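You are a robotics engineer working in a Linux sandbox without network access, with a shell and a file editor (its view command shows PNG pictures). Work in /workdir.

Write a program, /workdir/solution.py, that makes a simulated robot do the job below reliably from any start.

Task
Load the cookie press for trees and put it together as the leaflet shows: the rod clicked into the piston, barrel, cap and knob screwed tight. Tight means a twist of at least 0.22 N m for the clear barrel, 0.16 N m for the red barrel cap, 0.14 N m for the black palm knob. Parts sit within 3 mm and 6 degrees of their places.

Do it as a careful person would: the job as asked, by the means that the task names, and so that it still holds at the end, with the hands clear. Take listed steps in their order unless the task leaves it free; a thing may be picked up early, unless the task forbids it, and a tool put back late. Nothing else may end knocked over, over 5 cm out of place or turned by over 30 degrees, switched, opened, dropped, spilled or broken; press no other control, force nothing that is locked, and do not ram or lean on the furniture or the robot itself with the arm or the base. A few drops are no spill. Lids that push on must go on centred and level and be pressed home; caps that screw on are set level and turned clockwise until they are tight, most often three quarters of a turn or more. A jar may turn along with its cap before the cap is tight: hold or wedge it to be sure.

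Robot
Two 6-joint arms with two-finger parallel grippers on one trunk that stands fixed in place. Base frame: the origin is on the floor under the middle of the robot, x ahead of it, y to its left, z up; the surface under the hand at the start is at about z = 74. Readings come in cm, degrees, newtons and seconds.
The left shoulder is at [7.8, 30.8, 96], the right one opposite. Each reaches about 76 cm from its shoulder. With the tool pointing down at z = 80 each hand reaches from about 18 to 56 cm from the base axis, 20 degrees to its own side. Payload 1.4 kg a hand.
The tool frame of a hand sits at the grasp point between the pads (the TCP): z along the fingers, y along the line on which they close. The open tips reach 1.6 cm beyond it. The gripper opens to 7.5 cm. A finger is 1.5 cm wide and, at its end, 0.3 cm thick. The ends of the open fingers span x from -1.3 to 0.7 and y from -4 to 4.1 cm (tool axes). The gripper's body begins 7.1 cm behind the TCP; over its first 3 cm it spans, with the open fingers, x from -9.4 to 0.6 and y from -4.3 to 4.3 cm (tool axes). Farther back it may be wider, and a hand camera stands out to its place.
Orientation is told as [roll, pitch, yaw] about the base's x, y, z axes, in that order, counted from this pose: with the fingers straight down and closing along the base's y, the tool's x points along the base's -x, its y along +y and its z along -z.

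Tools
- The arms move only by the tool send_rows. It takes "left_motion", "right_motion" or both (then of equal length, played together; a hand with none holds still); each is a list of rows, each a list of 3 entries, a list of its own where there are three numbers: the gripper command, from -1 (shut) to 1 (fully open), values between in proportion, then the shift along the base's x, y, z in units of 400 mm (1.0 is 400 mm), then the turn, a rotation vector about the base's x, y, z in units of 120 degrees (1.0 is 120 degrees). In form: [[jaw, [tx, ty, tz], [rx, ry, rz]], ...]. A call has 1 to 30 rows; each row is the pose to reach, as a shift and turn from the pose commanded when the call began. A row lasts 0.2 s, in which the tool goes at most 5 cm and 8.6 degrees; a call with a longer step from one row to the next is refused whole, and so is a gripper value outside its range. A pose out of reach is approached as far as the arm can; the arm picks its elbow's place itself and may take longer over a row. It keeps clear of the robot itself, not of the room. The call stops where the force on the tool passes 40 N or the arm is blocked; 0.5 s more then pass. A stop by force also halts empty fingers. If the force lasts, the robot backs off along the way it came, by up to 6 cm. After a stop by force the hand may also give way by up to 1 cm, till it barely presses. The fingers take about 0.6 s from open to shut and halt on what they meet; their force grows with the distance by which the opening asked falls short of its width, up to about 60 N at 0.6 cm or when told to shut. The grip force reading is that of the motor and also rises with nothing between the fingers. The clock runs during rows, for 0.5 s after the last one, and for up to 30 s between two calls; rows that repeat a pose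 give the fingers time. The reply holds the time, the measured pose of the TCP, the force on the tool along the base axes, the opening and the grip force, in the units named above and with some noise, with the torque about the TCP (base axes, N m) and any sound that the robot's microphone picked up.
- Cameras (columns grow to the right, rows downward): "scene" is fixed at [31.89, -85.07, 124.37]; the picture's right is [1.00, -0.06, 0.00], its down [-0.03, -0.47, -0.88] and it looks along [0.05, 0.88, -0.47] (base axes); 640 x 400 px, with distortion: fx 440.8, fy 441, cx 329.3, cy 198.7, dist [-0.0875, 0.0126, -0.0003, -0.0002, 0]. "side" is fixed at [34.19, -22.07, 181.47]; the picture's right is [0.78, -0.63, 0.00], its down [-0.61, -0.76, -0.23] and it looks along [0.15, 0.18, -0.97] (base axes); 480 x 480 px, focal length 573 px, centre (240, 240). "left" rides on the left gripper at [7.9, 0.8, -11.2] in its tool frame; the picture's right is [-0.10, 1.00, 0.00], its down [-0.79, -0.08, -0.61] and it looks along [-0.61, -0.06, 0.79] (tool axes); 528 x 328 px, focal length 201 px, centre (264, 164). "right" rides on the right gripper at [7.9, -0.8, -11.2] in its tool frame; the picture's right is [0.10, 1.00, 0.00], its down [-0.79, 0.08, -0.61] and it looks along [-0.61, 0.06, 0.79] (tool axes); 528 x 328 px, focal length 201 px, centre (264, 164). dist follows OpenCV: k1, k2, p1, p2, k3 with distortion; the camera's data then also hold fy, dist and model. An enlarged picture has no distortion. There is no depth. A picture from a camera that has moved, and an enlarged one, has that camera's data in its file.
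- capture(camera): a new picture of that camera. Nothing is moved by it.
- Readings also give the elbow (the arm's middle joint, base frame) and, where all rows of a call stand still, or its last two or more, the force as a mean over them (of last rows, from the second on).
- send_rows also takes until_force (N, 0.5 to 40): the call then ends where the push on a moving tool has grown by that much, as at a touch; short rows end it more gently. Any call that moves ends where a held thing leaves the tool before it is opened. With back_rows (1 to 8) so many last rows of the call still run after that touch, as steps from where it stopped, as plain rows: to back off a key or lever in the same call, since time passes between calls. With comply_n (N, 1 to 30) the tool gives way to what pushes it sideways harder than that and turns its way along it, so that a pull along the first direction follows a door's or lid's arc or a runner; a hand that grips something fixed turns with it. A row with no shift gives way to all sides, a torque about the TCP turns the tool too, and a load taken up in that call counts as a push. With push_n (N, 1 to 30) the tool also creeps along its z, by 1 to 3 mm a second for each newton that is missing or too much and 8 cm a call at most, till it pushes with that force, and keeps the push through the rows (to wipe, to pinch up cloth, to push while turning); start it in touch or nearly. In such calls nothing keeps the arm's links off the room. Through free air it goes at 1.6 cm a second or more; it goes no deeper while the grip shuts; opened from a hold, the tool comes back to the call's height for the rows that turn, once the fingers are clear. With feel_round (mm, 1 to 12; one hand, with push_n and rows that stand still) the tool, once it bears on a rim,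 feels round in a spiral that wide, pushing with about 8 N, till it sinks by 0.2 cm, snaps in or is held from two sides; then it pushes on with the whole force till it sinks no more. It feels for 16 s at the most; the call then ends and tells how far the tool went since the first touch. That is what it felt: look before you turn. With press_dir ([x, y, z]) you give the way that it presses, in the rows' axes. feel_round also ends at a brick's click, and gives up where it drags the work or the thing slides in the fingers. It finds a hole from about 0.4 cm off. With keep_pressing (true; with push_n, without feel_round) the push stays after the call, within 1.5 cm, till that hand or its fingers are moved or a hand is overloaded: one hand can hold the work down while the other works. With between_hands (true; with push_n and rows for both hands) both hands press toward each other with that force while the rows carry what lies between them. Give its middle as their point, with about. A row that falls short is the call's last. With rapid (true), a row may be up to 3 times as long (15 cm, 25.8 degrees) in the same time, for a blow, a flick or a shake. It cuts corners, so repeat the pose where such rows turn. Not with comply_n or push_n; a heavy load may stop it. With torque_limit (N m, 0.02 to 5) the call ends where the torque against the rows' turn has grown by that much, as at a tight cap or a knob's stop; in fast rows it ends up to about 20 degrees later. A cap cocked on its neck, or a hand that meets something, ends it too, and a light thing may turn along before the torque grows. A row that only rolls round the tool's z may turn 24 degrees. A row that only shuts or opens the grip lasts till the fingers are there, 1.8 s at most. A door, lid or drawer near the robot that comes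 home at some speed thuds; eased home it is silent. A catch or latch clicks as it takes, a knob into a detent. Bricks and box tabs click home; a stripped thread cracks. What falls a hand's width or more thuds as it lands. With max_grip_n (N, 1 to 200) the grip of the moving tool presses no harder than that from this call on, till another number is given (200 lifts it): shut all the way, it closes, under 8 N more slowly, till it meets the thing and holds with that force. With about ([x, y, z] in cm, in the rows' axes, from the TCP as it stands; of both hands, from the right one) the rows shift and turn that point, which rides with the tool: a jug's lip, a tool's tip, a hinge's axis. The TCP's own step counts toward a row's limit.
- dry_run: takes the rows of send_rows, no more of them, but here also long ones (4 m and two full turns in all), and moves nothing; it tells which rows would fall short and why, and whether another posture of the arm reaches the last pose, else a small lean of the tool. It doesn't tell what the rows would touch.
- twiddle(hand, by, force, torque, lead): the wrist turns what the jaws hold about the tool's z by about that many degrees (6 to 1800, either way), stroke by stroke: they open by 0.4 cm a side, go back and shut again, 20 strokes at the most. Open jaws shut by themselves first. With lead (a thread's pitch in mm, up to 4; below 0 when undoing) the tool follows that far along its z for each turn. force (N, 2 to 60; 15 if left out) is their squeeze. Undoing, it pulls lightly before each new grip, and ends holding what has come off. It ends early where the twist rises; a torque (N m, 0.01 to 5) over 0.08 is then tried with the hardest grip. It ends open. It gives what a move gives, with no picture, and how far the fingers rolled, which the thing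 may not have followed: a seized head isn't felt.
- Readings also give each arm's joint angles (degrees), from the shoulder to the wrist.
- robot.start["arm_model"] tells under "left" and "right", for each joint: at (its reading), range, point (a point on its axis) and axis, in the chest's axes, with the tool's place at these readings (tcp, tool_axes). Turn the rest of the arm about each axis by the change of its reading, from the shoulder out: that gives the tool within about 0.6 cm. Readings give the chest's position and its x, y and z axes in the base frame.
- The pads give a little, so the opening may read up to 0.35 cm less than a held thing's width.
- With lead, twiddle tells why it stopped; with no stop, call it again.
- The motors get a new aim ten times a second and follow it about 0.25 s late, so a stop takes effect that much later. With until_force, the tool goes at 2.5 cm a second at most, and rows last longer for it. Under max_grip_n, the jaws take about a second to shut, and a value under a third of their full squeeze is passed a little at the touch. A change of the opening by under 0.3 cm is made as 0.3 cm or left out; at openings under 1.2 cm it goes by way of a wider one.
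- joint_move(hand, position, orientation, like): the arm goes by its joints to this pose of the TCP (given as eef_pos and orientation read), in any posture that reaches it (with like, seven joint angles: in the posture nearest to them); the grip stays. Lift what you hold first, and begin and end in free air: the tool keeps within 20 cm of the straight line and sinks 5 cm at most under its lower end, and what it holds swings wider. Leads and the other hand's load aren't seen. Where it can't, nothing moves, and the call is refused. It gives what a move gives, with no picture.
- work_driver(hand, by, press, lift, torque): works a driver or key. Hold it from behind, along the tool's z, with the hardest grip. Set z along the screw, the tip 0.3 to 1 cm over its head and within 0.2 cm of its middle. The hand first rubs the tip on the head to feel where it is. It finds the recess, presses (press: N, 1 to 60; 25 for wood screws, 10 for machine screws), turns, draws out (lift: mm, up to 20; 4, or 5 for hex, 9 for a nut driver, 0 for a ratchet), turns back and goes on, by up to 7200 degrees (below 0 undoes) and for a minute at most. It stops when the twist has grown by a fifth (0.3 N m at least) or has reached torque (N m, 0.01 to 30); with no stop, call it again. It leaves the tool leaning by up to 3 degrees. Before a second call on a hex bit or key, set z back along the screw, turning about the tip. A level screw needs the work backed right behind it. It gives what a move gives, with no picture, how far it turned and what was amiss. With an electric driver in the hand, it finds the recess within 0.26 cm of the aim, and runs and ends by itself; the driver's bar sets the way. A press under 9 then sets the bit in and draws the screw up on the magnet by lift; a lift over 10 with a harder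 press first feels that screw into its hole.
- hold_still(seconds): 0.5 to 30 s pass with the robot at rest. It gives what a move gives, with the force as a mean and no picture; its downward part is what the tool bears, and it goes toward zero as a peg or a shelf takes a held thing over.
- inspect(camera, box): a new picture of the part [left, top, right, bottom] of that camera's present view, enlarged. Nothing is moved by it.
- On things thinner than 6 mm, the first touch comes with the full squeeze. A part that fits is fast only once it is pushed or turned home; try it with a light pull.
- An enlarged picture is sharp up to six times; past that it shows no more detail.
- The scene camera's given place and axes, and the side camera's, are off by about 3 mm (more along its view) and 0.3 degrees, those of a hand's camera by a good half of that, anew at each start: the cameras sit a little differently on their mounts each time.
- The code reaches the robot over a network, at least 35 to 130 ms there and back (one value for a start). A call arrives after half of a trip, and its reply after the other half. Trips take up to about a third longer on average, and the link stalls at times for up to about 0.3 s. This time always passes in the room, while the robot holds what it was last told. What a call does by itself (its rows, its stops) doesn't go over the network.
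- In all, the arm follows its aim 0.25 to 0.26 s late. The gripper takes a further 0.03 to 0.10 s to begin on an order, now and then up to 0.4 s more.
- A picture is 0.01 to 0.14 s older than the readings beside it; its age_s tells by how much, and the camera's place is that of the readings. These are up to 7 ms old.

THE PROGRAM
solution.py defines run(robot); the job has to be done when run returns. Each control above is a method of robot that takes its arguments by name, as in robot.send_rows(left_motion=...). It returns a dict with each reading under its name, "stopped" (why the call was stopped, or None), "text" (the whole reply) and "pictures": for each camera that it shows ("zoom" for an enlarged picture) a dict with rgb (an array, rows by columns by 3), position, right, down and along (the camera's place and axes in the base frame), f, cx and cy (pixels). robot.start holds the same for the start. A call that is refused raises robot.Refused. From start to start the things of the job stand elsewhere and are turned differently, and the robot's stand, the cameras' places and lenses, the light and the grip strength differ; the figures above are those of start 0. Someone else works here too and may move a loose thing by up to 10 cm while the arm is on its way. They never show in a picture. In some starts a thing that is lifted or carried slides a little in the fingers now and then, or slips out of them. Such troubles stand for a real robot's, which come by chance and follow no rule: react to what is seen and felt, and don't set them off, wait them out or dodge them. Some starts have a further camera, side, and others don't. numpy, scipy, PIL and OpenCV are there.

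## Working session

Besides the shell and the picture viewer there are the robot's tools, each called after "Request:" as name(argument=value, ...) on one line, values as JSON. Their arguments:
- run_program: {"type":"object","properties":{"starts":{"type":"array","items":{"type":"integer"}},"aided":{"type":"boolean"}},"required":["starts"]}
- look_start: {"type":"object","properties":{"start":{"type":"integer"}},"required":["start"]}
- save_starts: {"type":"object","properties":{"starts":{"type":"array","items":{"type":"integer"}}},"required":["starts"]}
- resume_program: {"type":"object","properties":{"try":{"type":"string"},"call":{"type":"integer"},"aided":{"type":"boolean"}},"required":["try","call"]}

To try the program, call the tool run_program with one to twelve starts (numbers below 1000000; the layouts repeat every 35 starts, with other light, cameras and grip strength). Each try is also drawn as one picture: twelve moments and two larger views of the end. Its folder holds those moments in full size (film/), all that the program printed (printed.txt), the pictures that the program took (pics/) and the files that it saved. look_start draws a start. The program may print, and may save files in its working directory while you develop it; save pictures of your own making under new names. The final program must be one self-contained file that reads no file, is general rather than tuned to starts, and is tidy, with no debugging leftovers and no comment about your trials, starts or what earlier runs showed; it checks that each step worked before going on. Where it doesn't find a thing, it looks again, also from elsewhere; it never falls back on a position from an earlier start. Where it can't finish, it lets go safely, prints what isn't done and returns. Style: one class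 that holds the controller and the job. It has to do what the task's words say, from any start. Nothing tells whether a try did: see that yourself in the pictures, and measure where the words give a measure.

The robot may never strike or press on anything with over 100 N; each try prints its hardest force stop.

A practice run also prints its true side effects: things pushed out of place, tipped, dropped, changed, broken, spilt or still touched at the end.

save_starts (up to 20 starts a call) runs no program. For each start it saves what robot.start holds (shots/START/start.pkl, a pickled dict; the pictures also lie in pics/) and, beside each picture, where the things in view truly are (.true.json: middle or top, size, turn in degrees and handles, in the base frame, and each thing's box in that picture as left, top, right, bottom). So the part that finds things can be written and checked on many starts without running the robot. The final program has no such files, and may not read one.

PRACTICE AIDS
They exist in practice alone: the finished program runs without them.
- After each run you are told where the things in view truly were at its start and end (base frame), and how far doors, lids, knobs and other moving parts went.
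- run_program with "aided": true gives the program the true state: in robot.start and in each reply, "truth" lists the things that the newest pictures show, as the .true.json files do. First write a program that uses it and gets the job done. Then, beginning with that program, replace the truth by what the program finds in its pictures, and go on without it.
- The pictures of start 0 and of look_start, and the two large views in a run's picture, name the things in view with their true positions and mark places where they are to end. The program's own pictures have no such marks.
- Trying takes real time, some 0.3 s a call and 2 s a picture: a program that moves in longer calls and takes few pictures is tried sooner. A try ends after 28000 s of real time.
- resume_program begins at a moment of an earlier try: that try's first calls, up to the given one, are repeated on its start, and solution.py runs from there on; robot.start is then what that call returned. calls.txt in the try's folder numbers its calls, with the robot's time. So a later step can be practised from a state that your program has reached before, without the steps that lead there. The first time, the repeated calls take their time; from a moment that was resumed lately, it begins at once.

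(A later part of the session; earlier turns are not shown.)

```bash
cd /workdir; cat src/p3_space.py src/p4_core.py
```

```text
# ---------------------------------------------------------------- room to move

def hand_spheres(opening):
    """Spheres (x, y, z, radius) that fill the gripper, in the tool's frame."""
    spheres = [(x, y, -8.3, 1.3) for x in (-8.2, -5.6, -3.2, -0.6) for y in (-4, -2, 0, 2, 4)]
    spheres += [(x, y, -6.3, 0.9) for x in (-8.5, -0.2) for y in (-2.4, -1.2, 0, 1.2, 2.4)]
    spheres += [(-4.4, 0, z, 3.3) for z in (-11.5, -14, -16.6, -19)]
    spheres += [(x, 0, -12, 1) for x in (0, 2, 4, 6)] + [(8.9, y, -12.3, 1.8) for y in (-0.8, 0.8)]
    for z in (1.45, 0.8, 0, -1, -2, -3, -4, -5, -6.5):
        back = np.interp(z, [-5, -4, -2, 0, TIP], [-9.5, -6.8, -3.8, -2, -0.5])
        r = np.interp(z, [-5, TIP], [1.1, 0.15])
        for x in np.linspace(back + r, 0.7 - r, int(2 - back / 1.4)):
            spheres += [(x, side * (opening / 2 + r), z, r) for side in (1, -1)]
    return np.array(spheres)


def body_spheres(shape, pose):
    """Small spheres all round a body."""
    rim = (shape.radius - 0.3) * heading(np.arange(10) * np.pi / 5)
    heights = np.linspace(0.15, shape.height - 0.15, int(2 + shape.height / 2))
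    points = (rim + heights[:, None, None] * UP).reshape(-1, 3)
    return np.c_[points @ pose[1].T + pose[0], np.full(len(points), 0.3)]


def arm_spheres(arm, angles, carried):
    """Centres and radii of the spheres on the tool and along the links, for many joint readings."""
    chain = linkage(arm, angles + joint_errors(arm, angles)[0])
    _, shoulder, elbow, knuckle, wrist, _ = np.moveaxis(chain.points, -2, 0)
    links = [a + share * (b - a) for a, b, count in ((elbow, knuckle, 6), (elbow, shoulder, 2))
             for share in np.linspace(0.4 if count == 2 else 0, 0.6 if count == 2 else 1, count)]
    links += [wrist + 6.5 * chain.axes[:, 4]]
    centres = np.concatenate([chain.p[:, None] + carried[:, :3] @ chain.R.transpose(0, 2, 1),
                              np.stack(links, 1)], 1)
    centres = (centres - arm.foot) @ turn(arm.error[21:]).T + arm.foot + arm.error[18:21]
    return centres, np.r_[carried[:, 3], [4.3] * len(links)]


def gaps_to(spheres, centres, radii):
    """The least gap between the spheres of an arm that stands and each of many sets of spheres."""
    apart, nearest = cKDTree(spheres[0][0]).query(centres, distance_upper_bound=14)
    return (apart - np.r_[spheres[1], 0][nearest] - radii).min(1)


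def box(centre, axes, half):
    return Record(centre=np.array(centre, float), axes=axes, half=np.array(half, float))


def cylinder(shape, pose):
    return box(pose[0] + pose[1][:, 2] * shape.height / 2, pose[1], [shape.radius, shape.height / 2])


def distance(solid, points):
    """Signed distance from a box, or from a cylinder if it has only two half sizes."""
    local = abs((points - solid.centre) @ solid.axes)
    if len(solid.half) == 2:
        local = np.stack([np.hypot(local[..., 0], local[..., 1]), local[..., 2]], -1)
    over = local - solid.half
    return np.sqrt((np.maximum(over, 0) ** 2).sum(-1)) + np.minimum(over.max(-1), 0)


TORSO = box([0, 0, 45], np.eye(3), [13.5, 40, 47.5])


def other_hand(hand):
    return HANDS[1 - HANDS.index(hand)]


def gripped(height, depth, tilt):
    """A part's pose in the tool's frame. Its axis at this height lies so deep beyond the TCP, and
    the tool leans from straight down that axis by the tilt, in degrees, camera side down."""
    R = TOOL_DOWN @ turn([0, tilt * DEG, 0])
    return depth * UP - height * R[:, 2], R


def holds(height, depth, *tilts):
    return [gripped(height, depth, tilt) for tilt in tilts]


def spun(pose, grip, angles):
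    """Tool poses for a grip, given in a part's frame, turned by these angles about its axis."""
    spins = pose[1] @ turn(np.outer(angles, UP))
    return pose[0] + spins @ grip[0], spins @ grip[1]


SPINS = np.arange(-180, 180, 7.5) * DEG


def widest_arc(free):
    """The first and the last spin of the longest unbroken run of free ones."""
    labels, count = ndimage.label(free)
    return SPINS[labels == np.bincount(labels)[1:].argmax() + 1][[0, -1]] if count else np.zeros(2)


# ---------------------------------------------------------------- what goes where

def fitting(guide, entry, seat, width, squeeze, good, spare=(), rim=None, two_way=False):
    """A part goes in along the axis of its guide, meets it with its foot at the entry height and
    comes to rest at the seat. It is so wide where it is held. With the good holds it can be
    fitted, with the spare ones only moved; the fingers have to stay above the rim."""
    return Record(guide=guide, entry=entry, seat=seat, width=width, squeeze=squeeze, good=good,
                  spare=good + list(spare), rim=rim, two_way=two_way)


FITS = {
    "ring": fitting(None, 0, 0, 5.9, 30, holds(1.8, 0.6, 0, 15, 30, -15), holds(2.2, 0.6, 42)),
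    "disc": fitting("ring", 2.6, 1.2, 5.0, 20, holds(0.15, 1.4, 0) + holds(0.15, 1.1, 15, 30),
                    holds(0.15, 1.0, 42), rim=2.6, two_way=True),
    "barrel": fitting("ring", 2.6, 2.1, 5.05, 35, holds(9, 0, 0) + holds(7.5, 0.3, 30, -45, -60, 60),
                      holds(5, 0.3, 45, 75, 90, -75, -90), two_way=True),
    "dough": fitting("barrel", 10, 0, 4.1, 3, holds(6.2, 1.6, 0, 15) + holds(6.6, 1, 30, 45, -45),
                     holds(3.8, 0.5, 60, 90, -60, -90), rim=10, two_way=True),
    "piston": fitting("barrel", 10, 7.6, 1.9, 25, holds(1, 1.6, 0) + holds(1.3, 1.3, 15, 30),
                      holds(1.6, 1.1, 42), rim=9.4),
    "rod": fitting("piston", 2.2, 0.8, 1.1, 60, holds(8, 0.5, 0, 15, 30, -20),
                   holds(8, 0.5, 45, 60, -45)),
    "cap": fitting("rod", 11, 1.0, 5.9, 40, holds(0.55, 1.5, -13), holds(0.9, 1.1, 0, 15, 30, 42)),
    "collar": fitting("rod", 11, 2.5, 2.1, 20, holds(1.2, 1.4, 0, -15) + holds(1.4, 1.2, 15, 30),
                      holds(1.5, 1, 42), rim=5.4, two_way=True),
    "knob": fitting("rod", 11, 10.5, 4.05, 40, holds(1.9, 0.8, 0), holds(1.9, 0.7, 15, 30, 42)),
}



def thread(base, seat, pitch, twist, hold, steadied, steady_holds, lift=0):
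    """A part screws down to the seat on its base and is tightened with this twist, in N m, while
    the other hand holds the steadied part. The stack is lifted where that hand needs the room."""
    return Record(base=base, seat=seat, pitch=pitch, twist=twist, grip=invert(hold),
                  steadied=steadied, steady_holds=steady_holds, lift=lift)


THREADS = {
    "barrel": thread("ring", 1.5, 0.2, 0.5, gripped(9, 0, 0), "ring", holds(1.3, 0.3, 75, 65), 9),
    "cap": thread("barrel", 8.8, 0.2, 0.4, gripped(0.55, 1.5, -13), "barrel",
                  holds(5.3, 0.3, -62, -55)),
    "knob": thread("rod", 9.85, 0.15, 0.28, gripped(1.9, 0.8, 0), "rod", holds(7.3, 0.5, -65, -75)),
}

# ---------------------------------------------------------------- the controller and the job

class CookiePress:
    """Finds the parts, keeps track of them and puts the press together with both arms."""

    def __init__(self, robot):
        self.robot = robot
        self.cov = np.zeros((0, 0))
        self.arms, self.frames, self.fixtures = {}, {}, []
        for hand in HANDS:
            arm = arm_geometry(robot.start["arm_model"][hand], robot.start["chest position"])
            arm.error, arm.slot = ARM_TYPICAL.copy(), self.new_slot(ARM_SPREAD)
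            arm.angles, arm.jaw, arm.held = None, 1.0, None
            self.arms[hand] = arm
        self.note(robot.start)
        for arm in self.arms.values():
            arm.aim = arm.read
        for camera, picture in robot.start["pictures"].items():
            view = as_view(picture)
            if camera in HANDS:
                mount = compose(invert(self.arms[camera].read), view.pose)
                self.add(camera + " camera", camera, mount, [0.18] * 3 + [0.2 * DEG] * 3)
            else:
                self.add(camera + " camera", None, view.pose, [0.4] * 3 + [0.3 * DEG] * 3)
            frame = self.frames[camera + " camera"]
            frame.mount, frame.view = frame.pose, view

    # ---- the filter

    def new_slot(self, spread):
        size = len(self.cov)
        self.cov = np.pad(self.cov, (0, len(spread)))
        self.cov[size:, size:] = np.diag(np.square(spread))
        return slice(size, len(self.cov))

    def add(self, name, parent, pose, spread):
        """Starts to track a frame afresh; its pose and spread are given in its parent's frame."""
        slot = self.frames[name].slot if name in self.frames else self.new_slot(spread)
        self.cov[slot], self.cov[:, slot] = 0, 0
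        self.frames[name] = Record(parent=parent, pose=pose, slot=slot, shape=SHAPES.get(name))
        self.loosen(name, spread)

    def forget(self, name):
        """The part is no longer where it was thought to be."""
        self.attach(name, None)
        self.frames[name].shape = None

    def loosen(self, name, spread):
        slot = self.frames[name].slot
        self.cov[slot, slot] += np.diag(np.square(spread))

    def locate(self, name):
        """A frame's pose in the room, and how small changes of the filter's state move it."""
        jacobian = np.zeros((6, len(self.cov)))
        if name is None:
            return (np.zeros(3), np.eye(3)), jacobian
        if name in HANDS:
            arm = self.arms[name]
            pose, jacobian[:, arm.slot] = true_tool(arm, arm.angles)
            return pose, jacobian
        frame = self.frames[name]
        base, jacobian = self.locate(frame.parent)
        pose = compose(base, frame.pose)
        jacobian = lever(pose[0] - base[0]) @ jacobian
        jacobian[:, frame.slot] += both(base[1])
        return pose, jacobian

    def pose(self, name):
        return self.locate(name)[0]

    def root(self, name):
        """The part at the bottom of a part's stack, or the hand that holds that stack."""
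        parent = None if name in HANDS else self.frames[name].parent
        return self.root(parent) if parent else name

    def relation(self, name, other):
        """How the filter's state moves a frame against another one, in the room's axes."""
        (pose, jacobian), (base, base_jacobian) = self.locate(name), self.locate(other)
        return jacobian - lever(pose[0] - base[0]) @ base_jacobian

    def attach(self, name, parent):
        """From now on the frame moves with this parent."""
        frame, base = self.frames[name], self.pose(parent)
        change = np.eye(len(self.cov))
        change[frame.slot] = both(base[1].T) @ self.relation(name, parent)
        frame.pose, frame.parent = compose(invert(base), self.pose(name)), parent
        self.cov = change @ self.cov @ change.T

    def correct(self, rows, values, noise):
        """Takes in the measurement that rows times the state's error comes to these values."""
        gain = np.linalg.solve(rows @ self.cov @ rows.T + noise, rows @ self.cov).T
        self.cov = self.cov - gain @ rows @ self.cov
        self.cov = (self.cov + self.cov.T) / 2
        change = gain @ values
        for arm in self.arms.values():
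            arm.error += change[arm.slot]
        for frame in self.frames.values():
            frame.pose = nudged(frame.pose, change[frame.slot])

    def note(self, reply):
        """Keeps a reply's readings; the play in an arm that has moved is partly new."""
        self.reading = reply
        for hand, arm in self.arms.items():
            R = Rotation.from_euler("xyz", reply[hand + "_orientation"], degrees=True).as_matrix()
            arm.read = np.array(reply[hand + "_eef_pos"], float), R @ TOOL_DOWN
            arm.opening = reply[hand + "_gripper_width"]
            arm.force = np.array(reply[hand + "_contact_force"], float)
            angles, before = solve_joints(arm, *arm.read)[0], arm.angles
            moved = 0 if before is None else abs(angles - before).max()
            if moved > 0.15 * DEG:
                play = arm.slot.start + np.arange(12, 18)
                kept = 0.92 * np.exp(-moved / (20 * DEG))
                arm.error[12:18] *= kept
                self.cov[play] *= kept
                self.cov[:, play] *= kept
                self.cov[play, play] += (1 - kept ** 2) * PLAY ** 2
            arm.angles = angles

    # ---- looking

    def parts(self):
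        """The things whose places are known."""
        return [name for name, frame in self.frames.items() if frame.shape
                and (self.root(name) in HANDS or self.frames[self.root(name)].shape)]

    def stack(self, name):
        """A part and all that is joined to it."""
        return [other for other in self.parts() if self.root(other) == self.root(name)]

    def hidden(self, eye, points, name):
        """Which points other parts or the robot hide from the eye."""
        covered = np.zeros(len(points), bool)
        for other in self.parts():
            if other != name and not SHAPES[other].clear:
                p, R = self.pose(other)
                covered |= blocked(SHAPES[other], (points - p) @ R, (eye - p) @ R)
        for hand, arm in self.arms.items():
            p, R = self.pose(hand)
            local, local_eye = (points - p) @ R, (eye - p) @ R
            covered |= pierced(PALM, local, local_eye) | pierced(WRIST, local, local_eye)
            for mirror in ([1, 1, 1], [1, -1, 1]):
                inner = [0, arm.opening / 2, 0]
                covered |= pierced(FINGER, local * mirror - inner, local_eye * mirror - inner)
        return covered

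    def snap(self, camera, window=None):
        """A new picture, whole or of a window, placed where its camera truly is."""
        if window is None:
            picture = self.robot.capture(camera=camera)["pictures"][camera]
        else:
            picture = self.robot.inspect(camera=camera, box=window)["pictures"]["zoom"]
        view = as_view(picture)
        view.camera = camera + " camera"
        if camera in HANDS:
            read = compose(view.pose, invert(self.frames[view.camera].mount))
            self.arms[camera].angles = solve_joints(self.arms[camera], *read)[0]
        view.pose = self.pose(view.camera)
        return view

    def close_up(self, camera, name):
        """An enlarged picture of a part, or None if the camera can't see enough of it."""
        view, pose = self.frames[camera + " camera"].view, self.pose(name)
        view.pose = self.pose(camera + " camera")
        edges = visible_outline(view, SHAPES[name], pose,
                                lambda points: self.hidden(view.pose[0], points, name), 120)
        if edges.share < 0.35:
            return None
        relation, model = self.relation(name, camera + " camera"), edge_model(view, edges, pose)
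        motion = model.motion[..., :6] @ relation
        margin = 2 + 2.5 * np.sqrt(dot(motion @ self.cov, motion).mean(0))
        offsets = model.pixels - view.centre
        pixels = view.centre + offsets * (1 + view.bulge * dot(offsets, offsets)[:, None] / view.f ** 2)
        low, high = pixels.min(0) - margin, pixels.max(0) + margin
        extra = np.maximum(view.size / 6 - (high - low), 0) / 2
        window = np.r_[np.maximum(low - extra, 0), np.minimum(high + extra, view.size)]
        return self.snap(camera, [int(round(edge)) for edge in window])

    def measure(self, view, name):
        """Fits a part to a picture and, if it fits well, corrects the filter by it."""
        view.pose, pose = self.pose(view.camera), self.pose(name)
        relation = self.relation(name, view.camera)
        fit = fit_outline(view, SHAPES[name], pose, relation @ self.cov @ relation.T,
                          lambda points: self.hidden(view.pose[0], points, name))
        self.last_fit = fit
        if fit is None or fit.support < 0.4 or fit.surprise > 30:
            return False
        rows, values, noise = as_measurement(fit, pose[0] - view.pose[0])
        self.correct(rows @ relation, values, noise)
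        return True

    def look(self, camera, name):
        view = self.close_up(camera, name)
        return view is not None and self.measure(view, name)

    # ---- moving

    def play(self, hand, poses, start, **options):
        """Sends tool poses, as the arm reads them, as rows counted from the start pose."""
        arm = self.arms[hand]
        while poses:
            rows = []
            for p, R in poses[:30]:
                shift, spin = (p - start[0]) / 40, turn_vector(R @ start[1].T) / (120 * DEG)
                if np.linalg.norm(spin) > 1.4:
                    break
                rows.append([float(arm.jaw), shift.tolist(), spin.tolist()])
            self.note(self.robot.send_rows(**{hand + "_motion": rows}, **options))
            end, poses = poses[len(rows) - 1], poses[len(rows):]
            arm.aim = arm.aim[0] + end[0] - start[0], end[1] @ start[1].T @ arm.aim[1]
            start, stopped = end, self.reading["stopped"]
            if stopped:
                arm.aim = arm.read
            self.mind_load(hand)
            if stopped:
                return False
        return True

    def mind_load(self, hand):
        """Notices when a part has left the fingers."""
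        arm = self.arms[hand]
        if arm.held and self.reading["stopped"]:
            self.note(self.robot.hold_still(seconds=1))
        if arm.held and arm.opening < 0.75 * arm.width:
            name, arm.held = arm.held, None
            self.forget(name)
            raise Trouble(f"the {name} slipped out of the {hand} hand")

    def follow(self, hand, path, pace, **options):
        """Goes through closely spaced joint readings by about pace cm a row. False if stopped."""
        arm = self.arms[hand]
        chain = linkage(arm, path)
        start = chain.p[0], chain.R[0]
        turns = np.linalg.norm(turn_vector(chain.R[1:] @ chain.R[:-1].transpose(0, 2, 1)), axis=1)
        steps = np.maximum(np.linalg.norm(np.diff(chain.p, axis=0), axis=1) / pace, turns / (7.5 * DEG))
        progress = np.r_[0, np.cumsum(steps + 1e-9)]
        rows = np.arange(int(progress[-1] + 2.5))
        speed = np.minimum(np.minimum(rows + 1, rows[::-1] + 1) / 2.2, 1)
        marks = np.cumsum(speed) / speed.sum() * progress[-1]
        chain = linkage(arm, np.stack([np.interp(marks, progress, a) for a in path.T], 1))
        return self.play(hand, list(zip(chain.p, chain.R)), start, **options)

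    def line(self, hand, start, goal, count=12):
        """Joint readings and spare reach along the straight way between two true poses."""
        p, R = zip(*(blend(start, goal, share) for share in np.linspace(0, 1, count)))
        return joint_readings(self.arms[hand], np.array(p), np.array(R))

    def glide(self, hand, goal, pace=2.0, **options):
        return self.follow(hand, self.line(hand, self.pose(hand), goal)[0], pace, **options)

    def shift(self, hand, by, pace=2.0, **options):
        return self.glide(hand, shifted(self.pose(hand), by), pace, **options)

    def settle(self, hand, goal, tolerance=0.06, way=UP):
        """Works against the joints' friction till the tool is at the goal, above all across the way."""
        for _ in range(7):
            miss = goal[0] - self.pose(hand)[0]
            if np.linalg.norm(miss - way * (miss @ way) * 0.6) < tolerance:
                break
            self.glide(hand, goal)

    def relax(self, hand):
        """Takes back whatever the arm has been told beyond the place where it is."""
        arm = self.arms[hand]
        self.follow(hand, np.linspace(solve_joints(arm, *arm.aim)[0], arm.angles, 6), 2.5)

    def push(self, hand, force):
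        """Presses straight down with about this force until the hand is relaxed."""
        arm = self.arms[hand]
        goal = pressing(arm, arm.angles, -force * UP)
        return self.follow(hand, np.linspace(solve_joints(arm, *arm.aim)[0], goal, 6), 1.5)

    def set_jaw(self, hand, opening, force=None):
        """Opens or shuts the fingers where the hand stands."""
        arm = self.arms[hand]
        arm.jaw = 2 * min(opening, FULL_OPENING) / FULL_OPENING - 1
        self.play(hand, [arm.read] * 2, arm.read, **({"max_grip_n": force} if force else {}))
```

```bash
cd /workdir; cat src/p5_route.py src/p6_grasp.py
```

```text
    # ---- keeping clear

    def carried(self, hand, opening=None):
        """The spheres of a gripper and of what it holds, in the tool's frame."""
        back = invert(self.pose(hand))
        load = [body_spheres(SHAPES[name], compose(back, self.pose(name))) for name in self.stack(hand)]
        return np.vstack([hand_spheres(self.arms[hand].opening if opening is None else opening)] + load)

    def clearance(self, hand, path, carried, ignore=()):
        """The least gap that the arm leaves to its surroundings at each of these joint readings."""
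        centres, radii = arm_spheres(self.arms[hand], path, carried)
        gaps = np.minimum(2 * (centres[..., 2] - radii - TABLE_Z), 6)
        solids = [cylinder(SHAPES[name], self.pose(name)) for name in self.parts()
                  if name not in ignore and self.root(name) != hand]
        for solid in solids + self.fixtures + [TORSO]:
            reach = np.linalg.norm(solid.half) + 5 + radii
            near = np.square(centres - solid.centre).sum(-1) < reach ** 2
            gaps[near] = np.minimum(gaps[near], distance(solid, centres[near]) - radii[near.nonzero()[1]])
        other = other_hand(hand)
        if other in ignore:
            return gaps.min(1)
        spheres = arm_spheres(self.arms[other], self.arms[other].angles[None],
                              hand_spheres(self.arms[other].opening))
        return np.minimum(gaps.min(1), gaps_to(spheres, centres, radii))

    def leeway(self, hand, angles, spare):
        """How far joint readings stay from the ends of their ranges and of the reach, in degrees."""
        low, high = self.arms[hand].limits.T
        return np.minimum(np.minimum(angles - low, high - angles).min(-1) / DEG, 6 * (spare - 0.4))

    def route(self, hand, goal):
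        """The joint readings on a short way to the goal that keeps well clear of everything."""
        arm, start = self.arms[hand], self.pose(hand)
        low, high = arm.limits.T + [[3 * DEG], [-3 * DEG]]
        low[2] = 15 * DEG
        carried, end = self.carried(hand), joint_readings(arm, *goal)[0]
        best = None
        for lift, inward in ((None, 0), (0, 0), (4, 0), (8, 0), (13, 0), (19, 0), (6, 8), (13, 8),
                             (20, 8), (13, 16), (24, 16)):
            stops = [arm.angles, end]
            if lift is not None:
                height = max(start[0][2], goal[0][2]) + lift
                tops = [shifted(pose, (height - pose[0][2]) * UP
                                + inward * unit((arm.foot - pose[0]) * [1, 1, 0]))
                        for pose in (start, goal)]
                over = np.vstack([self.line(hand, start, tops[0], 4)[0][1:],
                                  self.line(hand, tops[1], goal, 4)[0][:-1]])
                stops[1:1] = np.clip(over, low, high)
            path = np.vstack([np.linspace(a, b, int(abs(b - a).max() / (2.5 * DEG)) + 1, endpoint=False)
                              for a, b in zip(stops, stops[1:])] + [end])
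            gaps = self.clearance(hand, path, carried)
            gone = np.r_[0, np.cumsum(np.linalg.norm(np.diff(linkage(arm, path).p, axis=0), axis=1))]
            wanted = np.minimum(np.minimum(gaps[0] + gone / 4, gaps[-1] + (gone[-1] - gone) / 4), 3)
            lack = np.maximum(wanted - gaps, 0).max()
            cost = gone[-1] + 40 * lack + 1000 * (gaps.min() < min(0.5, gaps[0] - 0.1, gaps[-1] - 0.1))
            if best is None or cost < best[0]:
                best = cost, path
            if lack < 0.05:
                break
        if best[0] > 1000:
            raise Trouble(f"the {hand} arm finds no free way")
        return best[1]

    def travel(self, hand, goal):
        pace = 3.5 if self.arms[hand].held else 4.7
        if not self.follow(hand, self.route(hand, goal), pace):
            raise Trouble(f"the {hand} arm was stopped on its way: {self.reading['stopped']}")

    def park(self, hand):
        """Takes an idle hand out of the way, to its own side."""
        side = 1 if hand == "left" else -1
        home = np.array([24, 38 * side, 104]), turn(20 * DEG * side * UP) @ TOOL_DOWN
        if np.linalg.norm(self.pose(hand)[0] - home[0]) > 3:
            self.travel(hand, home)

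    # ---- taking and setting down

    def merits(self, hand, pose, grip, opening, rise, ignore):
        """How well the hand can come down by the rise to each spin of a grip on a part."""
        p, R = spun(pose, grip, SPINS)
        stages = [joint_readings(self.arms[hand], p + share * rise * UP, R) for share in (0, 0.4, 1)]
        leeway = np.min([self.leeway(hand, *stage) for stage in stages], 0)
        merit, usable = np.full(len(SPINS), -np.inf), np.flatnonzero(leeway > 3)
        if len(usable):
            spheres, ignore = hand_spheres(opening), [other_hand(hand), *ignore]
            gap = np.min([self.clearance(hand, angles[usable], spheres, ignore) for angles, _ in stages], 0)
            merit[usable] = (np.where(gap > 0.1, 2 * np.sqrt(np.clip(gap, 0, 2.5)), -np.inf)
                             + np.minimum(leeway[usable], 20) / 10
                             - abs(stages[0][0][usable, 4:]).sum(1) / 3)
        return merit

    def stance(self, hand, pose, hold, opening, rise, ignore):
        """The merit of the best way to have a part at this pose with this hold, and the tool's
        pose in the part's frame for it."""
        merit = self.merits(hand, pose, invert(hold), opening, rise, ignore)
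        return merit.max(), turned(invert(hold), np.zeros(3), turn(SPINS[merit.argmax()] * UP))

    def choose(self, name, choices, goals):
        """The best hand and hold to take a part to one of the goals, or None.
        A goal is a pose, the rise above it that is needed, and the parts to be ignored there."""
        fit, (p, R), plans = FITS[name], self.pose(name), []
        ends = [(p, R), (p + R[:, 2] * SHAPES[name].height, R * [1, -1, -1])][:1 + fit.two_way]
        near = self.stack(name) + ["holder"] * (name == "rod")
        for hand in HANDS:
            for rank, hold in enumerate(choices):
                opening = min(fit.width + 2, FULL_OPENING)
                takes = [self.stance(hand, pose, hold, opening, 5, near) + (pose,) for pose in ends]
                merit, grip, pose = max(takes, key=lambda take: take[0])
                for goal in goals if merit > -np.inf else ():
                    there = self.stance(hand, goal[0], hold, fit.width + 1, goal[1], near + goal[2])[0]
                    plans.append(Record(merit=merit + there - 0.3 * rank, hand=hand, grip=grip,
                                        pose=pose, opening=opening, goal=goal[0]))
        return max((plan for plan in plans if plan.merit > -np.inf), key=lambda plan: plan.merit,
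                   default=None)

    def check(self, camera, *names):
        """Makes sure that a loose part or a stack is still about where it was, and measures it."""
        root = self.root(names[0])
        for doubt in (0.05, 0.5):
            self.loosen(root, [doubt, doubt, 0.01, 0.003, 0.003, doubt / 10])
            if sum([self.look(camera, name) for name in names]):
                return
        if not any(self.look("scene", name) for name in names):
            self.forget(root)
            raise Trouble(f"the {names[0]} is not where it was")

    def check_load(self, hand):
        """Measures how the held part sits in the fingers, in which it may have slid."""
        name = self.arms[hand].held
        for doubt in (0.04, 0.5):
            self.loosen(name, [doubt, 0.02, doubt, 0.005, doubt / 3, 0.005])
            if self.look(hand, name):
                return
        raise Trouble(f"the {name} is not seen in the {hand} hand")

    def clasp(self, hand, width, squeeze):
        """Shuts the fingers on something that should be so wide."""
        arm = self.arms[hand]
        self.set_jaw(hand, 0, squeeze)
        if abs(arm.opening - width) > 0.45:
            raise Trouble(f"the {hand} hand shut to {arm.opening} cm instead of {width}")
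        arm.width = arm.opening

    def take(self, name, plan):
        hand, fit = plan.hand, FITS[name]
        self.frames[name].pose = plan.pose

        def above(rise):
            return shifted(compose(self.pose(name), plan.grip), rise * UP)

        self.park(other_hand(hand))
        self.set_jaw(hand, plan.opening)
        self.travel(hand, above(5))
        self.check(hand, name)
        self.look("scene", name)
        self.glide(hand, above(1.2))
        self.check(hand, name)
        self.glide(hand, above(0), 0.6)
        self.settle(hand, above(0), 0.09 if name in ("disc", "piston") else 0.15)
        self.clasp(hand, fit.width, fit.squeeze)
        self.attach(name, hand)
        self.arms[hand].held = name
        self.loosen(name, [0.1, 0.15, 0.1, 2 * DEG, 2 * DEG, 2 * DEG])
        self.shift(hand, 5 * UP)
        self.check_load(hand)

    def let_go(self, hand, margin=1.2):
        """Opens the fingers by the margin; what they held stays where it is."""
        arm = self.arms[hand]
        self.relax(hand)
        if arm.held:
            self.attach(arm.held, None)
            self.loosen(arm.held, [0.15, 0.15, 0.1, DEG, DEG, DEG])
            arm.held = None
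        self.set_jaw(hand, arm.opening + margin)

    def holding(self, hand, point, axis=UP):
        """The tool's pose that puts the held part's foot at the point, with its axis as given."""
        p, R = self.pose(self.arms[hand].held)
        return shifted(turned(self.pose(hand), p, swing(R[:, 2], axis)), point - p)

    def bring(self, hand, goal, rise, ignore):
        """Carries the held part to so high above the goal."""
        arm = self.arms[hand]
        merit, grip = self.stance(hand, goal, self.frames[arm.held].pose, arm.width + 1, rise, ignore)
        if merit == -np.inf:
            raise Trouble(f"the {hand} hand can't bring the {arm.held} to its place")
        self.travel(hand, shifted(compose(goal, grip), rise * UP))
        self.check_load(hand)

    def set_down(self, hand, goal):
        """Puts the held part on the table at the goal."""
        arm, name = self.arms[hand], self.arms[hand].held
        self.bring(hand, goal, 3, [])
        self.glide(hand, self.holding(hand, goal[0] + 0.8 * UP, goal[1][:, 2]))
        self.check_load(hand)
        for _ in range(6):
            self.glide(hand, self.holding(hand, goal[0] - 0.25 * UP, goal[1][:, 2]), 0.4)
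            if arm.force[2] > 1.5:
                break
        self.let_go(hand)
        self.rest(name, np.r_[self.pose(name)[0][:2], goal[0][2]], goal[1], 0.3)
        self.shift(hand, 5 * UP)
        self.check(hand, name)

    def rest(self, name, p, R, doubt):
        """Tracks a part afresh that stands or lies on something level."""
        self.add(name, None, (p, R), [doubt, doubt, 0.03, 0.004, 0.004, doubt / 5 * (abs(R[2, 2]) < 0.5)])

    def fetch(self, name, goal):
        """Gets a part into a hand that can take it to the goal, if need be by way of a free spot."""
        for _ in range(3):
            self.find(name)
            plan = self.choose(name, FITS[name].good, [goal])
            if plan:
                self.take(name, plan)
                return plan.hand
            spots = [((spot, np.eye(3)), 3, []) for spot in self.free_spots(name)]
            plan = self.choose(name, FITS[name].spare, spots)
            if not plan:
                break
            self.take(name, plan)
            self.set_down(plan.hand, plan.goal)
        raise Trouble(f"no hand can take the {name}")
```

```bash
cd /workdir; cat src/p7_job.py dev.py; cat solution.py; cat build.py lg
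```

```text
    # ---- fitting parts together

    def on_axis(self, guide, height):
        p, R = self.pose(guide)
        return p + height * R[:, 2]

    def height(self, name, guide):
        """How high a part's foot is along its guide."""
        p, R = self.pose(guide)
        return (self.pose(name)[0] - p) @ R[:, 2]

    def lowest_foot(self, hand, fit):
        """How low the held part can go before the fingers meet the rim."""
        if fit.rim is None:
            return fit.seat
        p, R = self.frames[self.arms[hand].held].pose
        spheres = hand_spheres(fit.width + 0.8)
        return max(fit.seat, fit.rim + 0.15 - ((spheres[:, :3] - p) @ R[:, 2] - spheres[:, 3]).min())

    def line_up(self, hand, fit):
        """Holds the part just above its entry, in line with its guide."""
        for tolerance in (0.15, 0.07, 0.05):
            self.settle(hand, self.holding(hand, self.on_axis(fit.guide, fit.entry + 0.7)), tolerance)
            if tolerance > 0.05:
                self.check_load(hand)
                self.check(hand, fit.guide)

    def sink(self, hand, fit, depth):
        """Lowers the held part along its guide to this height. False if it catches on the way."""
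        arm = self.arms[hand]
        for _ in range(20):
            height = self.height(arm.held, fit.guide)
            if height < depth + 0.15 or arm.force[2] > 4 and height < depth + 0.35:
                return True
            if arm.force[2] > 4 and not self.wiggle(hand, fit):
                return False
            goal = max(depth, self.height(arm.held, fit.guide) - 1.5)
            self.glide(hand, self.holding(hand, self.on_axis(fit.guide, goal)), 0.5)
        return False

    def wiggle(self, hand, fit):
        """Feels round in a spiral under a light push. True if the held part has dropped in."""
        arm = self.arms[hand]
        self.relax(hand)
        start, height = self.pose(hand), self.height(arm.held, fit.guide)
        self.push(hand, 4)
        for inner, outer in ((0, 0.3), (0.3, 0.5), (0.5, 0.7)):
            share = np.linspace(0, 1, 40)
            offsets = np.interp(share, [0, 0.1, 0.9, 1], [0, inner, outer, 0])[:, None] * heading(14 * share)
            path = joint_readings(arm, start[0] + offsets, np.tile(start[1], (len(share), 1, 1)))[0]
            self.follow(hand, pressing(arm, path, -4 * UP), 0.3)
            if self.height(arm.held, fit.guide) < height - 0.35:
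                break
        self.relax(hand)
        return self.height(arm.held, fit.guide) < height - 0.35

    def insert(self, name):
        """Fetches a part and lowers it into its place, or as far as the fingers allow."""
        fit = FITS[name]
        self.find("ring")
        depth = fit.seat if fit.rim is None else max(fit.seat, fit.rim - SHAPES[name].height + 1)
        goal = (self.on_axis(fit.guide, depth), np.eye(3)), fit.entry + 2.5 - depth, self.stack("ring")
        hand = self.fetch(name, goal)
        self.bring(hand, *goal)
        self.check(hand, fit.guide)
        for _ in range(3):
            self.line_up(hand, fit)
            if self.sink(hand, fit, self.lowest_foot(hand, fit)):
                return hand
            self.glide(hand, self.holding(hand, self.on_axis(fit.guide, fit.entry + 1.5)), 1)
        raise Trouble(f"the {name} does not go in")

    def join(self, name, base, height, play):
        """From now on a part sits on the base, at this height and within so much play."""
        self.add(name, base, (height * UP, np.eye(3)), [play, play, 0.1, play / 6, play / 6, 0])

    def drop_in(self, name, play):
        """Puts in a part that needs no force, and sees that it has come to rest at its seat."""
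        fit = FITS[name]
        hand = self.insert(name)
        self.let_go(hand, 0.8)
        self.join(name, fit.guide, fit.seat, play)
        self.loosen(name, [0, 0, 0.25, 0.04, 0.04, 0])
        self.shift(hand, max(self.on_axis(fit.guide, fit.entry)[2] + 3.5 - self.pose(hand)[0][2], 2) * UP)
        self.check(hand, fit.guide)
        self.confirm_seat(hand, name, fit.guide, fit.seat)

    def confirm_seat(self, hand, name, base, seat):
        seen = self.look(hand, name) | self.look("scene", name)
        lean = angle_between(self.pose(name)[1][:, 2], self.pose(base)[1][:, 2])
        if not seen or abs(self.height(name, base) - seat) > 0.3 or lean > 5 * DEG:
            self.forget(name)
            raise Trouble(f"the {name} does not sit in its place")

    def click_rod(self):
        hand = self.insert("rod")
        for force in (13, 17, 21, 24):
            if not self.push(hand, force) or "snap" in str(self.reading.get("heard")):
                break
        clicked = "snap" in str(self.reading.get("heard"))
        self.relax(hand)
        if not clicked:
            raise Trouble("the rod does not click into the piston")
        self.let_go(hand, 2)
        self.join("rod", "piston", FITS["rod"].seat, 0.02)
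        self.loosen("piston", [0.06, 0.06, 0.02, 0.005, 0.005, 0])
        self.shift(hand, 6 * UP)
        self.check(hand, "rod", "barrel")

    # ---- screwing

    def wind(self, hand, name, angle, push=0, pace=3.0, **options):
        """Turns the hand about a part's axis, pressing down meanwhile. False if it is stopped."""
        arm, centre, start = self.arms[hand], self.pose(name)[0], self.pose(hand)
        p, R = spun((centre, np.eye(3)), shifted(start, -centre),
                    np.linspace(0, angle, 2 + int(abs(angle) / (4 * DEG))))
        path = joint_readings(arm, p, R)[0]
        if push:
            path = pressing(arm, path, -push * UP)
            path = np.vstack([np.linspace(solve_joints(arm, *arm.aim)[0], path[0], 6), path])
        return self.follow(hand, path, pace, **options)

    def facing(self, hand, name):
        """A frame at an upright part's foot, from which the spins of this hand are counted."""
        p = self.pose(name)[0]
        out = p - self.arms[hand].foot
        return p, turn(np.arctan2(out[1], out[0]) * UP)

    def spin(self, hand, name):
        across = self.pose(hand)[1][:, 1] @ self.facing(hand, name)[1]
        return np.arctan2(-across[0], across[1])

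    def free_spins(self, hand, name, lift=0):
        pose = shifted(self.facing(hand, name), lift * UP)
        return self.merits(hand, pose, THREADS[name].grip, FULL_OPENING, 0, self.stack(name)) > -np.inf

    def regrip(self, hand, name, spin):
        """Lets go of a part that is being screwed on and takes it again at this spin."""
        def at(spins):
            return spun(self.facing(hand, name), THREADS[name].grip, spins)

        def goal(spin):
            return tuple(part[0] for part in at([spin]))

        self.let_go(hand, FITS[name].width + 2 - self.arms[hand].opening)
        now = self.spin(hand, name)
        if angle_between(self.pose(hand)[1][:, 2], goal(now)[1][:, 2]) > 10 * DEG:
            self.shift(hand, 7 * UP)
            self.travel(hand, shifted(goal(spin), 5 * UP))
            self.check(hand, name)
        else:
            self.loosen(self.root(name), [0.3, 0.3, 0.02, 0, 0, 0])
            self.check(hand, name)
            path = joint_readings(self.arms[hand], *at(np.linspace(now, spin, 40)))[0]
            self.follow(hand, np.vstack([self.arms[hand].angles, path]), 3)
            self.check(hand, name)
        self.settle(hand, goal(spin), 0.15)
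        self.clasp(hand, FITS[name].width, 60)

    def run_down(self, hand, name, turns):
        """Screws a part on with one hand, while the push keeps what is under it from turning."""
        screw, left = THREADS[name], turns * 2 * np.pi
        while left > 0.2:
            low, high = widest_arc(self.free_spins(hand, name))
            if high - low < 40 * DEG:
                raise Trouble(f"the {hand} hand has no room to turn the {name}")
            stroke = min(high - low, left)
            self.regrip(hand, name, min(high, (low + high + stroke) / 2))
            self.wind(hand, name, -stroke, 10)
            self.relax(hand)
            left -= stroke
            p, R = self.frames[name].pose
            self.frames[name].pose = np.r_[p[:2], max(p[2] - screw.pitch * stroke / 2 / np.pi, screw.seat)], R
            self.loosen(name, [0, 0, 0.04, 0, 0, 0])

    def plan_steadying(self, hand, name):
        """The other hand's grip on the steadied part, and the spins that it leaves to this hand."""
        screw, helper, plans = THREADS[name], other_hand(hand), []
        lift = screw.lift * UP
        free = self.free_spins(hand, name, screw.lift)
        p, R = spun(shifted(self.facing(hand, name), lift), screw.grip, SPINS)
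        turning = arm_spheres(self.arms[hand], joint_readings(self.arms[hand], p, R)[0],
                              hand_spheres(FITS[name].width + 2))
        pose = shifted(self.facing(helper, screw.steadied), lift)
        opening = min(FITS[screw.steadied].width + 2.5, FULL_OPENING)
        for hold in screw.steady_holds:
            merit = np.minimum(*(self.merits(helper, pose, invert(shifted(hold, back * UP)), opening, 0,
                                             self.stack(name)) for back in (0, 6)))
            p, R = spun(pose, invert(hold), SPINS)
            for k in np.flatnonzero(merit > -np.inf):
                angles = joint_readings(self.arms[helper], p[k:k + 1], R[k:k + 1])[0]
                gaps = gaps_to(arm_spheres(self.arms[helper], angles, hand_spheres(opening)), *turning)
                arc = widest_arc(free & (gaps > 1))
                plans.append(Record(merit=merit[k] + 1.5 * min(arc[1] - arc[0], 2.2), arc=arc,
                                    hold=hold, spin=SPINS[k], opening=opening))
        plans = [plan for plan in plans if plan.arc[1] - plan.arc[0] > 40 * DEG]
        if not plans:
            raise Trouble(f"the {helper} hand finds no room to hold the {screw.steadied}")
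        return max(plans, key=lambda plan: plan.merit)

    def steady(self, helper, name, plan):
        """The helping hand comes in from the side and grips the part."""
        def goal(back):
            p, R = self.facing(helper, name)
            return compose((p, R @ turn(plan.spin * UP)), invert(shifted(plan.hold, back * UP)))

        self.set_jaw(helper, plan.opening)
        self.travel(helper, goal(6))
        for part in self.stack(name):
            self.look(helper, part)
        self.glide(helper, goal(2.5))
        for part in self.stack(name):
            self.look(helper, part)
        self.glide(helper, goal(0), 1)
        self.settle(helper, goal(0), 0.15)
        self.clasp(helper, FITS[name].width, 60)

    def twist(self, hand):
        """The clockwise twist that this hand puts on the work, as both wrists feel it."""
        own, other = (self.reading[side + "_wrist_torque"][2] for side in (hand, other_hand(hand)))
        return (own - other) / 2

    def tighten(self, hand, name, arc):
        """Turns a steadied part until the twist is well over what is asked for."""
        for stroke in range(14):
            if stroke:
                self.regrip(hand, name, arc[1])
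            for _ in range(25):
                room = self.spin(hand, name) - arc[0]
                if room < 4 * DEG:
                    break
                if self.twist(hand) < 0.1:
                    self.wind(hand, name, -min(room, 12 * DEG), torque_limit=0.12)
                else:
                    self.wind(hand, name, -2 * DEG)
                if self.twist(hand) > THREADS[name].twist:
                    return self.relax(hand)
        raise Trouble(f"the {name} does not get tight")
import os
os.environ.setdefault('OPENBLAS_NUM_THREADS','1')
import pickle,time,sys,traceback
import numpy as np, cv2
cv2.setNumThreads(1)
import press
from press import *
np.set_printoptions(precision=2,suppress=True,linewidth=170)
NAMES={'foot ring':'ring','green tree disc':'disc','dough log':'dough','white piston':'piston','orange stop collar':'collar','clear barrel':'barrel','steel rod':'rod','red barrel cap':'cap','black palm knob':'knob','yellow star disc':'star','pink heart disc':'heart','white coaster':'coaster','leaflet':'leaflet'}
def truth_pose(t):
    S=SHAPES[NAMES[t['name']]]; c=np.array(t['centre'],float)
    if t['tilt']>45: ax=heading(np.radians(t['yaw']))
    else: ax=UP; c[2]=t['foot_top_z'][0]+S.height/2
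    return c-ax*S.height/2,along(ax)
class Proxy:
    def __init__(s,robot,n=0):
        s.r=robot; s.start=robot.start; s.Refused=robot.Refused; s.n=n; s.f=open('log.txt','w',buffering=1); s.truth={}; s.t=robot.start.get('time_s',0)
        s.keep(robot.start)
    def keep(s,r):
        for t in r.get('truth') or []: s.truth[NAMES.get(t['name'],t['name'])]=t
    def log(s,*a): print(*a,file=s.f)
    def __getattr__(s,name):
        def call(**kw):
            try: r=getattr(s.r,name)(**kw)
            except s.Refused as e:
                s.log('REFUSED',name,e); raise
            s.n+=1; s.keep(r); s.t=r.get('time_s',s.t)
            if name not in('capture','inspect'):
                h=kw.get('hand') or ('left' if 'left_motion' in kw else 'right')
                m=kw.get(h+'_motion'); o={k:v for k,v in kw.items() if 'motion' not in k}
                extra={k:v for k,v in r.items() if not k.startswith(('left','right','chest')) and k not in('text','pictures','truth','time_s','stopped','stops so far')}
                if h+'_eef_pos' in r:
                    s.log('#%d t%.0f %s %s'%(s.n,s.t,name[:4],h[0]),('n%d j%.2f d%s'%(len(m),m[-1][0],np.array(m[-1][1])*40) if m else ''),o or '','p',r[h+'_eef_pos'],'F',r[h+'_contact_force'],'T',r[h+'_wrist_torque'],'w',r[h+'_gripper_width'],'g',r[h+'_grasp_force'],r['stopped'] or '',extra or '')
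                if os.environ.get('VERB') or s.__dict__.get('verbose'): s.log('    TEXT',[l for l in r['text'].split('\n') if not l.startswith(('left','right','chest','time_s','truth'))])
            return r
        return call
class Dev(press.CookiePress):
    overlays=True
    def __init__(s,robot):
        super().__init__(Proxy(robot)); os.makedirs('ov',exist_ok=True)
    @classmethod
    def resume(cls,robot,path):
        s=cls.__new__(cls); d=pickle.load(open(path,'rb')); n=d.pop('_n'); s.__dict__.update(d); s.robot=Proxy(robot,n); os.makedirs('ov',exist_ok=True)
        for k,f in s.frames.items(): f.shape=SHAPES.get(k)
        return s
    def log(s,*a): s.robot.log(*a)
    def checkpoint(s,tag):
        d={k:v for k,v in s.__dict__.items() if k!='robot'}; d['_n']=s.robot.n
        pickle.dump(d,open('ck_%s.pkl'%tag,'wb')); s.log('CHECKPOINT',tag,'call',s.robot.n); print('ck',tag,s.robot.n)
    def from_truth(s):
        for n,t in s.robot.truth.items():
            if n in SHAPES: s.add(n,None,truth_pose(t),[.06,.06,.02,.002,.002,.02])
        if 'rod' in s.frames: s.add('holder',None,(s.pose('rod')[0]-.6*UP,np.eye(3)),[.1,.1,.02,.002,.002,.02])
    def show(s,name):
        p,R=s.pose(name); t=s.robot.truth.get(name); c=p+R[:,2]*SHAPES[name].height/2
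        return '%s c%s tilt %.1f'%(name,c,angle_between(R[:,2],UP)/DEG)+(' true %s tilt %s yaw %s'%(t['centre'],t['tilt'],t['yaw']) if t else '')
    def draw(s,view,names,tag):
        im=view.rgb.copy(); view.pose=s.pose(view.camera)
        for name in names:
            pose=s.pose(name); e=visible_outline(view,SHAPES[name],pose,lambda p:s.hidden(view.pose[0],p,name),260)
            for x,y in np.round(project(view,e.points@pose[1].T+pose[0])).astype(int): im[y:y+1,x:x+1]=(0,255,0) if name!='disc' else (255,0,255)
        cv2.putText(im,tag,(3,im.shape[0]-6),0,.45,(255,255,0),1)
        cv2.imwrite('ov/%03d_%s.png'%(s.robot.n,names[0] if names else 'x'),im[...,::-1])
    def measure(s,view,name):
        t=time.process_time(); ok=super().measure(view,name); f=s.last_fit
        tag='%s %s '%(view.camera[:5],name)+('none' if f is None else 'sup %.2f sur %.0f'%(f.support,f.surprise))+('' if ok else ' REJECT')
        s.log('  @%d'%s.robot.n,tag,'' if f is None else 'd%s r%s'%(f.motion[:3],f.motion[3:]/DEG),s.show(name),'%.2fs'%(time.process_time()-t))
        if s.overlays:
            old=s.frames[name].pose
            if not ok and f is not None:
                base=s.pose(s.frames[name].parent); s.frames[name].pose=compose(invert(base),nudged(s.pose(name),f.motion))
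            s.draw(view,[name],tag); s.frames[name].pose=old
        return ok
def tool(yaw,tilt=0):
    return turn(UP*yaw*DEG)@turn([0,-tilt*DEG,0])@TOOL_DOWN
class Job(Dev):
    """production steps with finding done by the truth"""
    def upgrade(s):
        for a in s.arms.values():
            if not hasattr(a,'aim'): a.aim=a.read; a.width=a.opening
        return s
    def find(s,name):
        if name in s.parts(): return
        s.snap('side'); s.snap('scene'); s.log('FIND by truth',name); p,R=truth_pose(s.robot.truth[name]); s.rest(name,p,R,.2)
    def free_spots(s,name): return [np.array([36.,y,74]) for y in (-20,-15,15,20)]
    def tr(s,*names):
        s.snap('side'); s.log('   TRUE',*['%s %s t%s y%s |'%(n,s.robot.truth[n]['centre'],s.robot.truth[n]['tilt'],s.robot.truth[n]['yaw']) for n in names])
import sys; sys.path.insert(0,'/workdir')
from dev import *
class X(Job):
    def wind(s,hand,name,*a,**k):
        ok=super().wind(hand,name,*a,**k); s.log('  WIND',a,k,'twist %.2f'%s.twist(hand)); s.tr(name,'barrel','rod'); return ok
def run(robot):
    s=X.resume(robot,'/workdir/runs/022_start0/ck_cap_run.pkl').upgrade(); h='right'; b='left'; arm=s.arms[h]
    plan=s.plan_steadying(h,'cap'); s.log(plan)
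    s.regrip(h,'cap',plan.arc[1]); s.steady(b,'barrel',plan); s.checkpoint('cap_steady'); s.snap('scene'); s.snap(b); s.snap(h)
    for k in range(9): s.wind(h,'cap',-1.5*DEG)
    s.relax(h); s.relax(b); s.let_go(b,3); s.glide(b,compose(s.pose(b),(-7*UP,np.eye(3)))); s.park(b); s.let_go(h,3); s.shift(h,12*UP); s.check(h,'cap'); s.checkpoint('cap_tight')
    s.drop_in('collar',.03); s.tr('collar','cap'); s.checkpoint('collar')
    h=s.insert('knob'); s.tr('knob','rod'); s.checkpoint('knob_on')
    z=s.height('knob','rod'); s.log('height',z); s.arms[h].held=None; s.join('knob','rod',z,.05)
    s.run_down(h,'knob',3.3); s.checkpoint('knob_run')
import glob,sys
open('/workdir/press.py','w').write(''.join(open(f).read() for f in sorted(glob.glob('/workdir/src/p*.py'))))
#!/bin/bash
grep -v " none " $1/log.txt | sed -e 's/ d\[[^]]*\] r\[[^]]*\]//' -e 's/ 0\.[0-9]*s$//' -e 's/the force on the tool changed by as much as was/FORCE/' | cut -c1-${3:-190} | tail -n +${2:-1}
```

```bash
cd /workdir; ls shots/0/pics; ls runs; cat mont.py; python mont.py v/m1.png 3 0.9 shots/0/pics/*scene.png shots/3/pics/*scene.png shots/7/pics/*scene.png shots/12/pics/*scene.png shots/21/pics/*scene.png shots/9/pics/*scene.png shots/11/pics/*scene.png shots/14/pics/*scene.png shots/30/pics/*scene.png; cat shots/0/pics/*scene.true.json | head -c 1500
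```

```text
000_left.json
000_left.png
000_left.true.json
000_right.json
000_right.png
000_right.true.json
000_scene.json
000_scene.png
000_scene.true.json
000_side.json
000_side.png
000_side.true.json
001_start0
004_start0
005_start0
005_start13
005_start18
006_start0
007_start35
007_start36
007_start37
007_start39
007_start40
007_start41
008_start26
009_start0
010_start0
010_start13
011_start0
012_start0
013_start0
014_start0
015_start0
016_start0
017_start0
018_start0
019_start0
020_start0
021_start0
022_start0
023_start0
import sys
from PIL import Image, ImageDraw
def mont(files,out,cols=2,scale=1.0,label=True):
    ims=[Image.open(f).convert('RGB') for f in files]
    ims=[i.resize((int(i.width*scale),int(i.height*scale)),Image.LANCZOS) for i in ims]
    w=max(i.width for i in ims);h=max(i.height for i in ims)
    rows=(len(ims)+cols-1)//cols
    M=Image.new('RGB',(w*cols,h*rows))
    for k,i in enumerate(ims):
        if label: ImageDraw.Draw(i).text((3,3),'/'.join(files[k].split('/')[-3::2]),fill=(255,255,0))
        M.paste(i,((k%cols)*w,(k//cols)*h))
    M.save(out)
if __name__=='__main__':
    mont(sys.argv[4:],sys.argv[1],int(sys.argv[2]),float(sys.argv[3]))
{"time_s": 0.0, "things": [{"name": "foot ring", "centre": [47.3, -2.7, 75.3], "size": [6.0, 6.0, 2.6], "yaw": -17.0, "tilt": 0, "foot_top_z": [74.0, 76.6], "box": [363, 205, 390, 229]}, {"name": "green tree disc", "centre": [39.0, 31.0, 76.3], "size": [5.1, 5.1, 0.3], "yaw": -90.0, "tilt": 0, "foot_top_z": [76.2, 76.5], "box": [320, 150, 338, 158]}, {"name": "dough log", "centre": [58.7, 9.8, 77.8], "size": [4.2, 4.2, 7.6], "yaw": 96.0, "tilt": 0, "foot_top_z": [74.0, 81.6], "box": [405, 163, 425, 198]}, {"name": "white piston", "centre": [39.5, 10.5, 75.1], "size": [4.5, 4.5, 2.2], "yaw": 33.0, "tilt":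 0, "foot_top_z": [74.0, 76.2], "box": [327, 185, 345, 199]}, {"name": "orange stop collar", "centre": [33.0, -26.9, 75.2], "size": [2.2, 2.2, 2.4], "yaw": 61.0, "tilt": 0, "foot_top_z": [74.0, 76.4], "box": [308, 283, 321, 303]}, {"name": "clear barrel", "centre": [48.3, 10.8, 76.6], "size": [5.1, 5.1, 10.0], "yaw": 106.0, "tilt": 90, "foot_top_z": [74.0, 79.1], "box": [354, 167, 390, 202]}, {"name": "steel rod", "centre": [55.0, -12.0, 80.1], "size": [1.2, 1.2, 11.0], "yaw": -90.0, "tilt": 0, "foot_top_z": [74.6, 85.6], "box": [419, 193, 429, 234]}, {"name": "red barrel cap", "centre": [46.9, -37.3, 75.0], "size": [6.0, 6.0, 2.1], "yaw": -166.0, "tilt": 0, "foot_top_z": [74.0, 76.1], "box": [389, 318, 429, 354]}, {"name": "black palm knob", "centre": [49.4, -21.6, 75.4], "size": [4.2, 4.2, 2.9], "yaw": 46.0, "tilt": 0, "foot_top_z": [74.0, 76.9], "box": [393, 258, 416, 279]}
```

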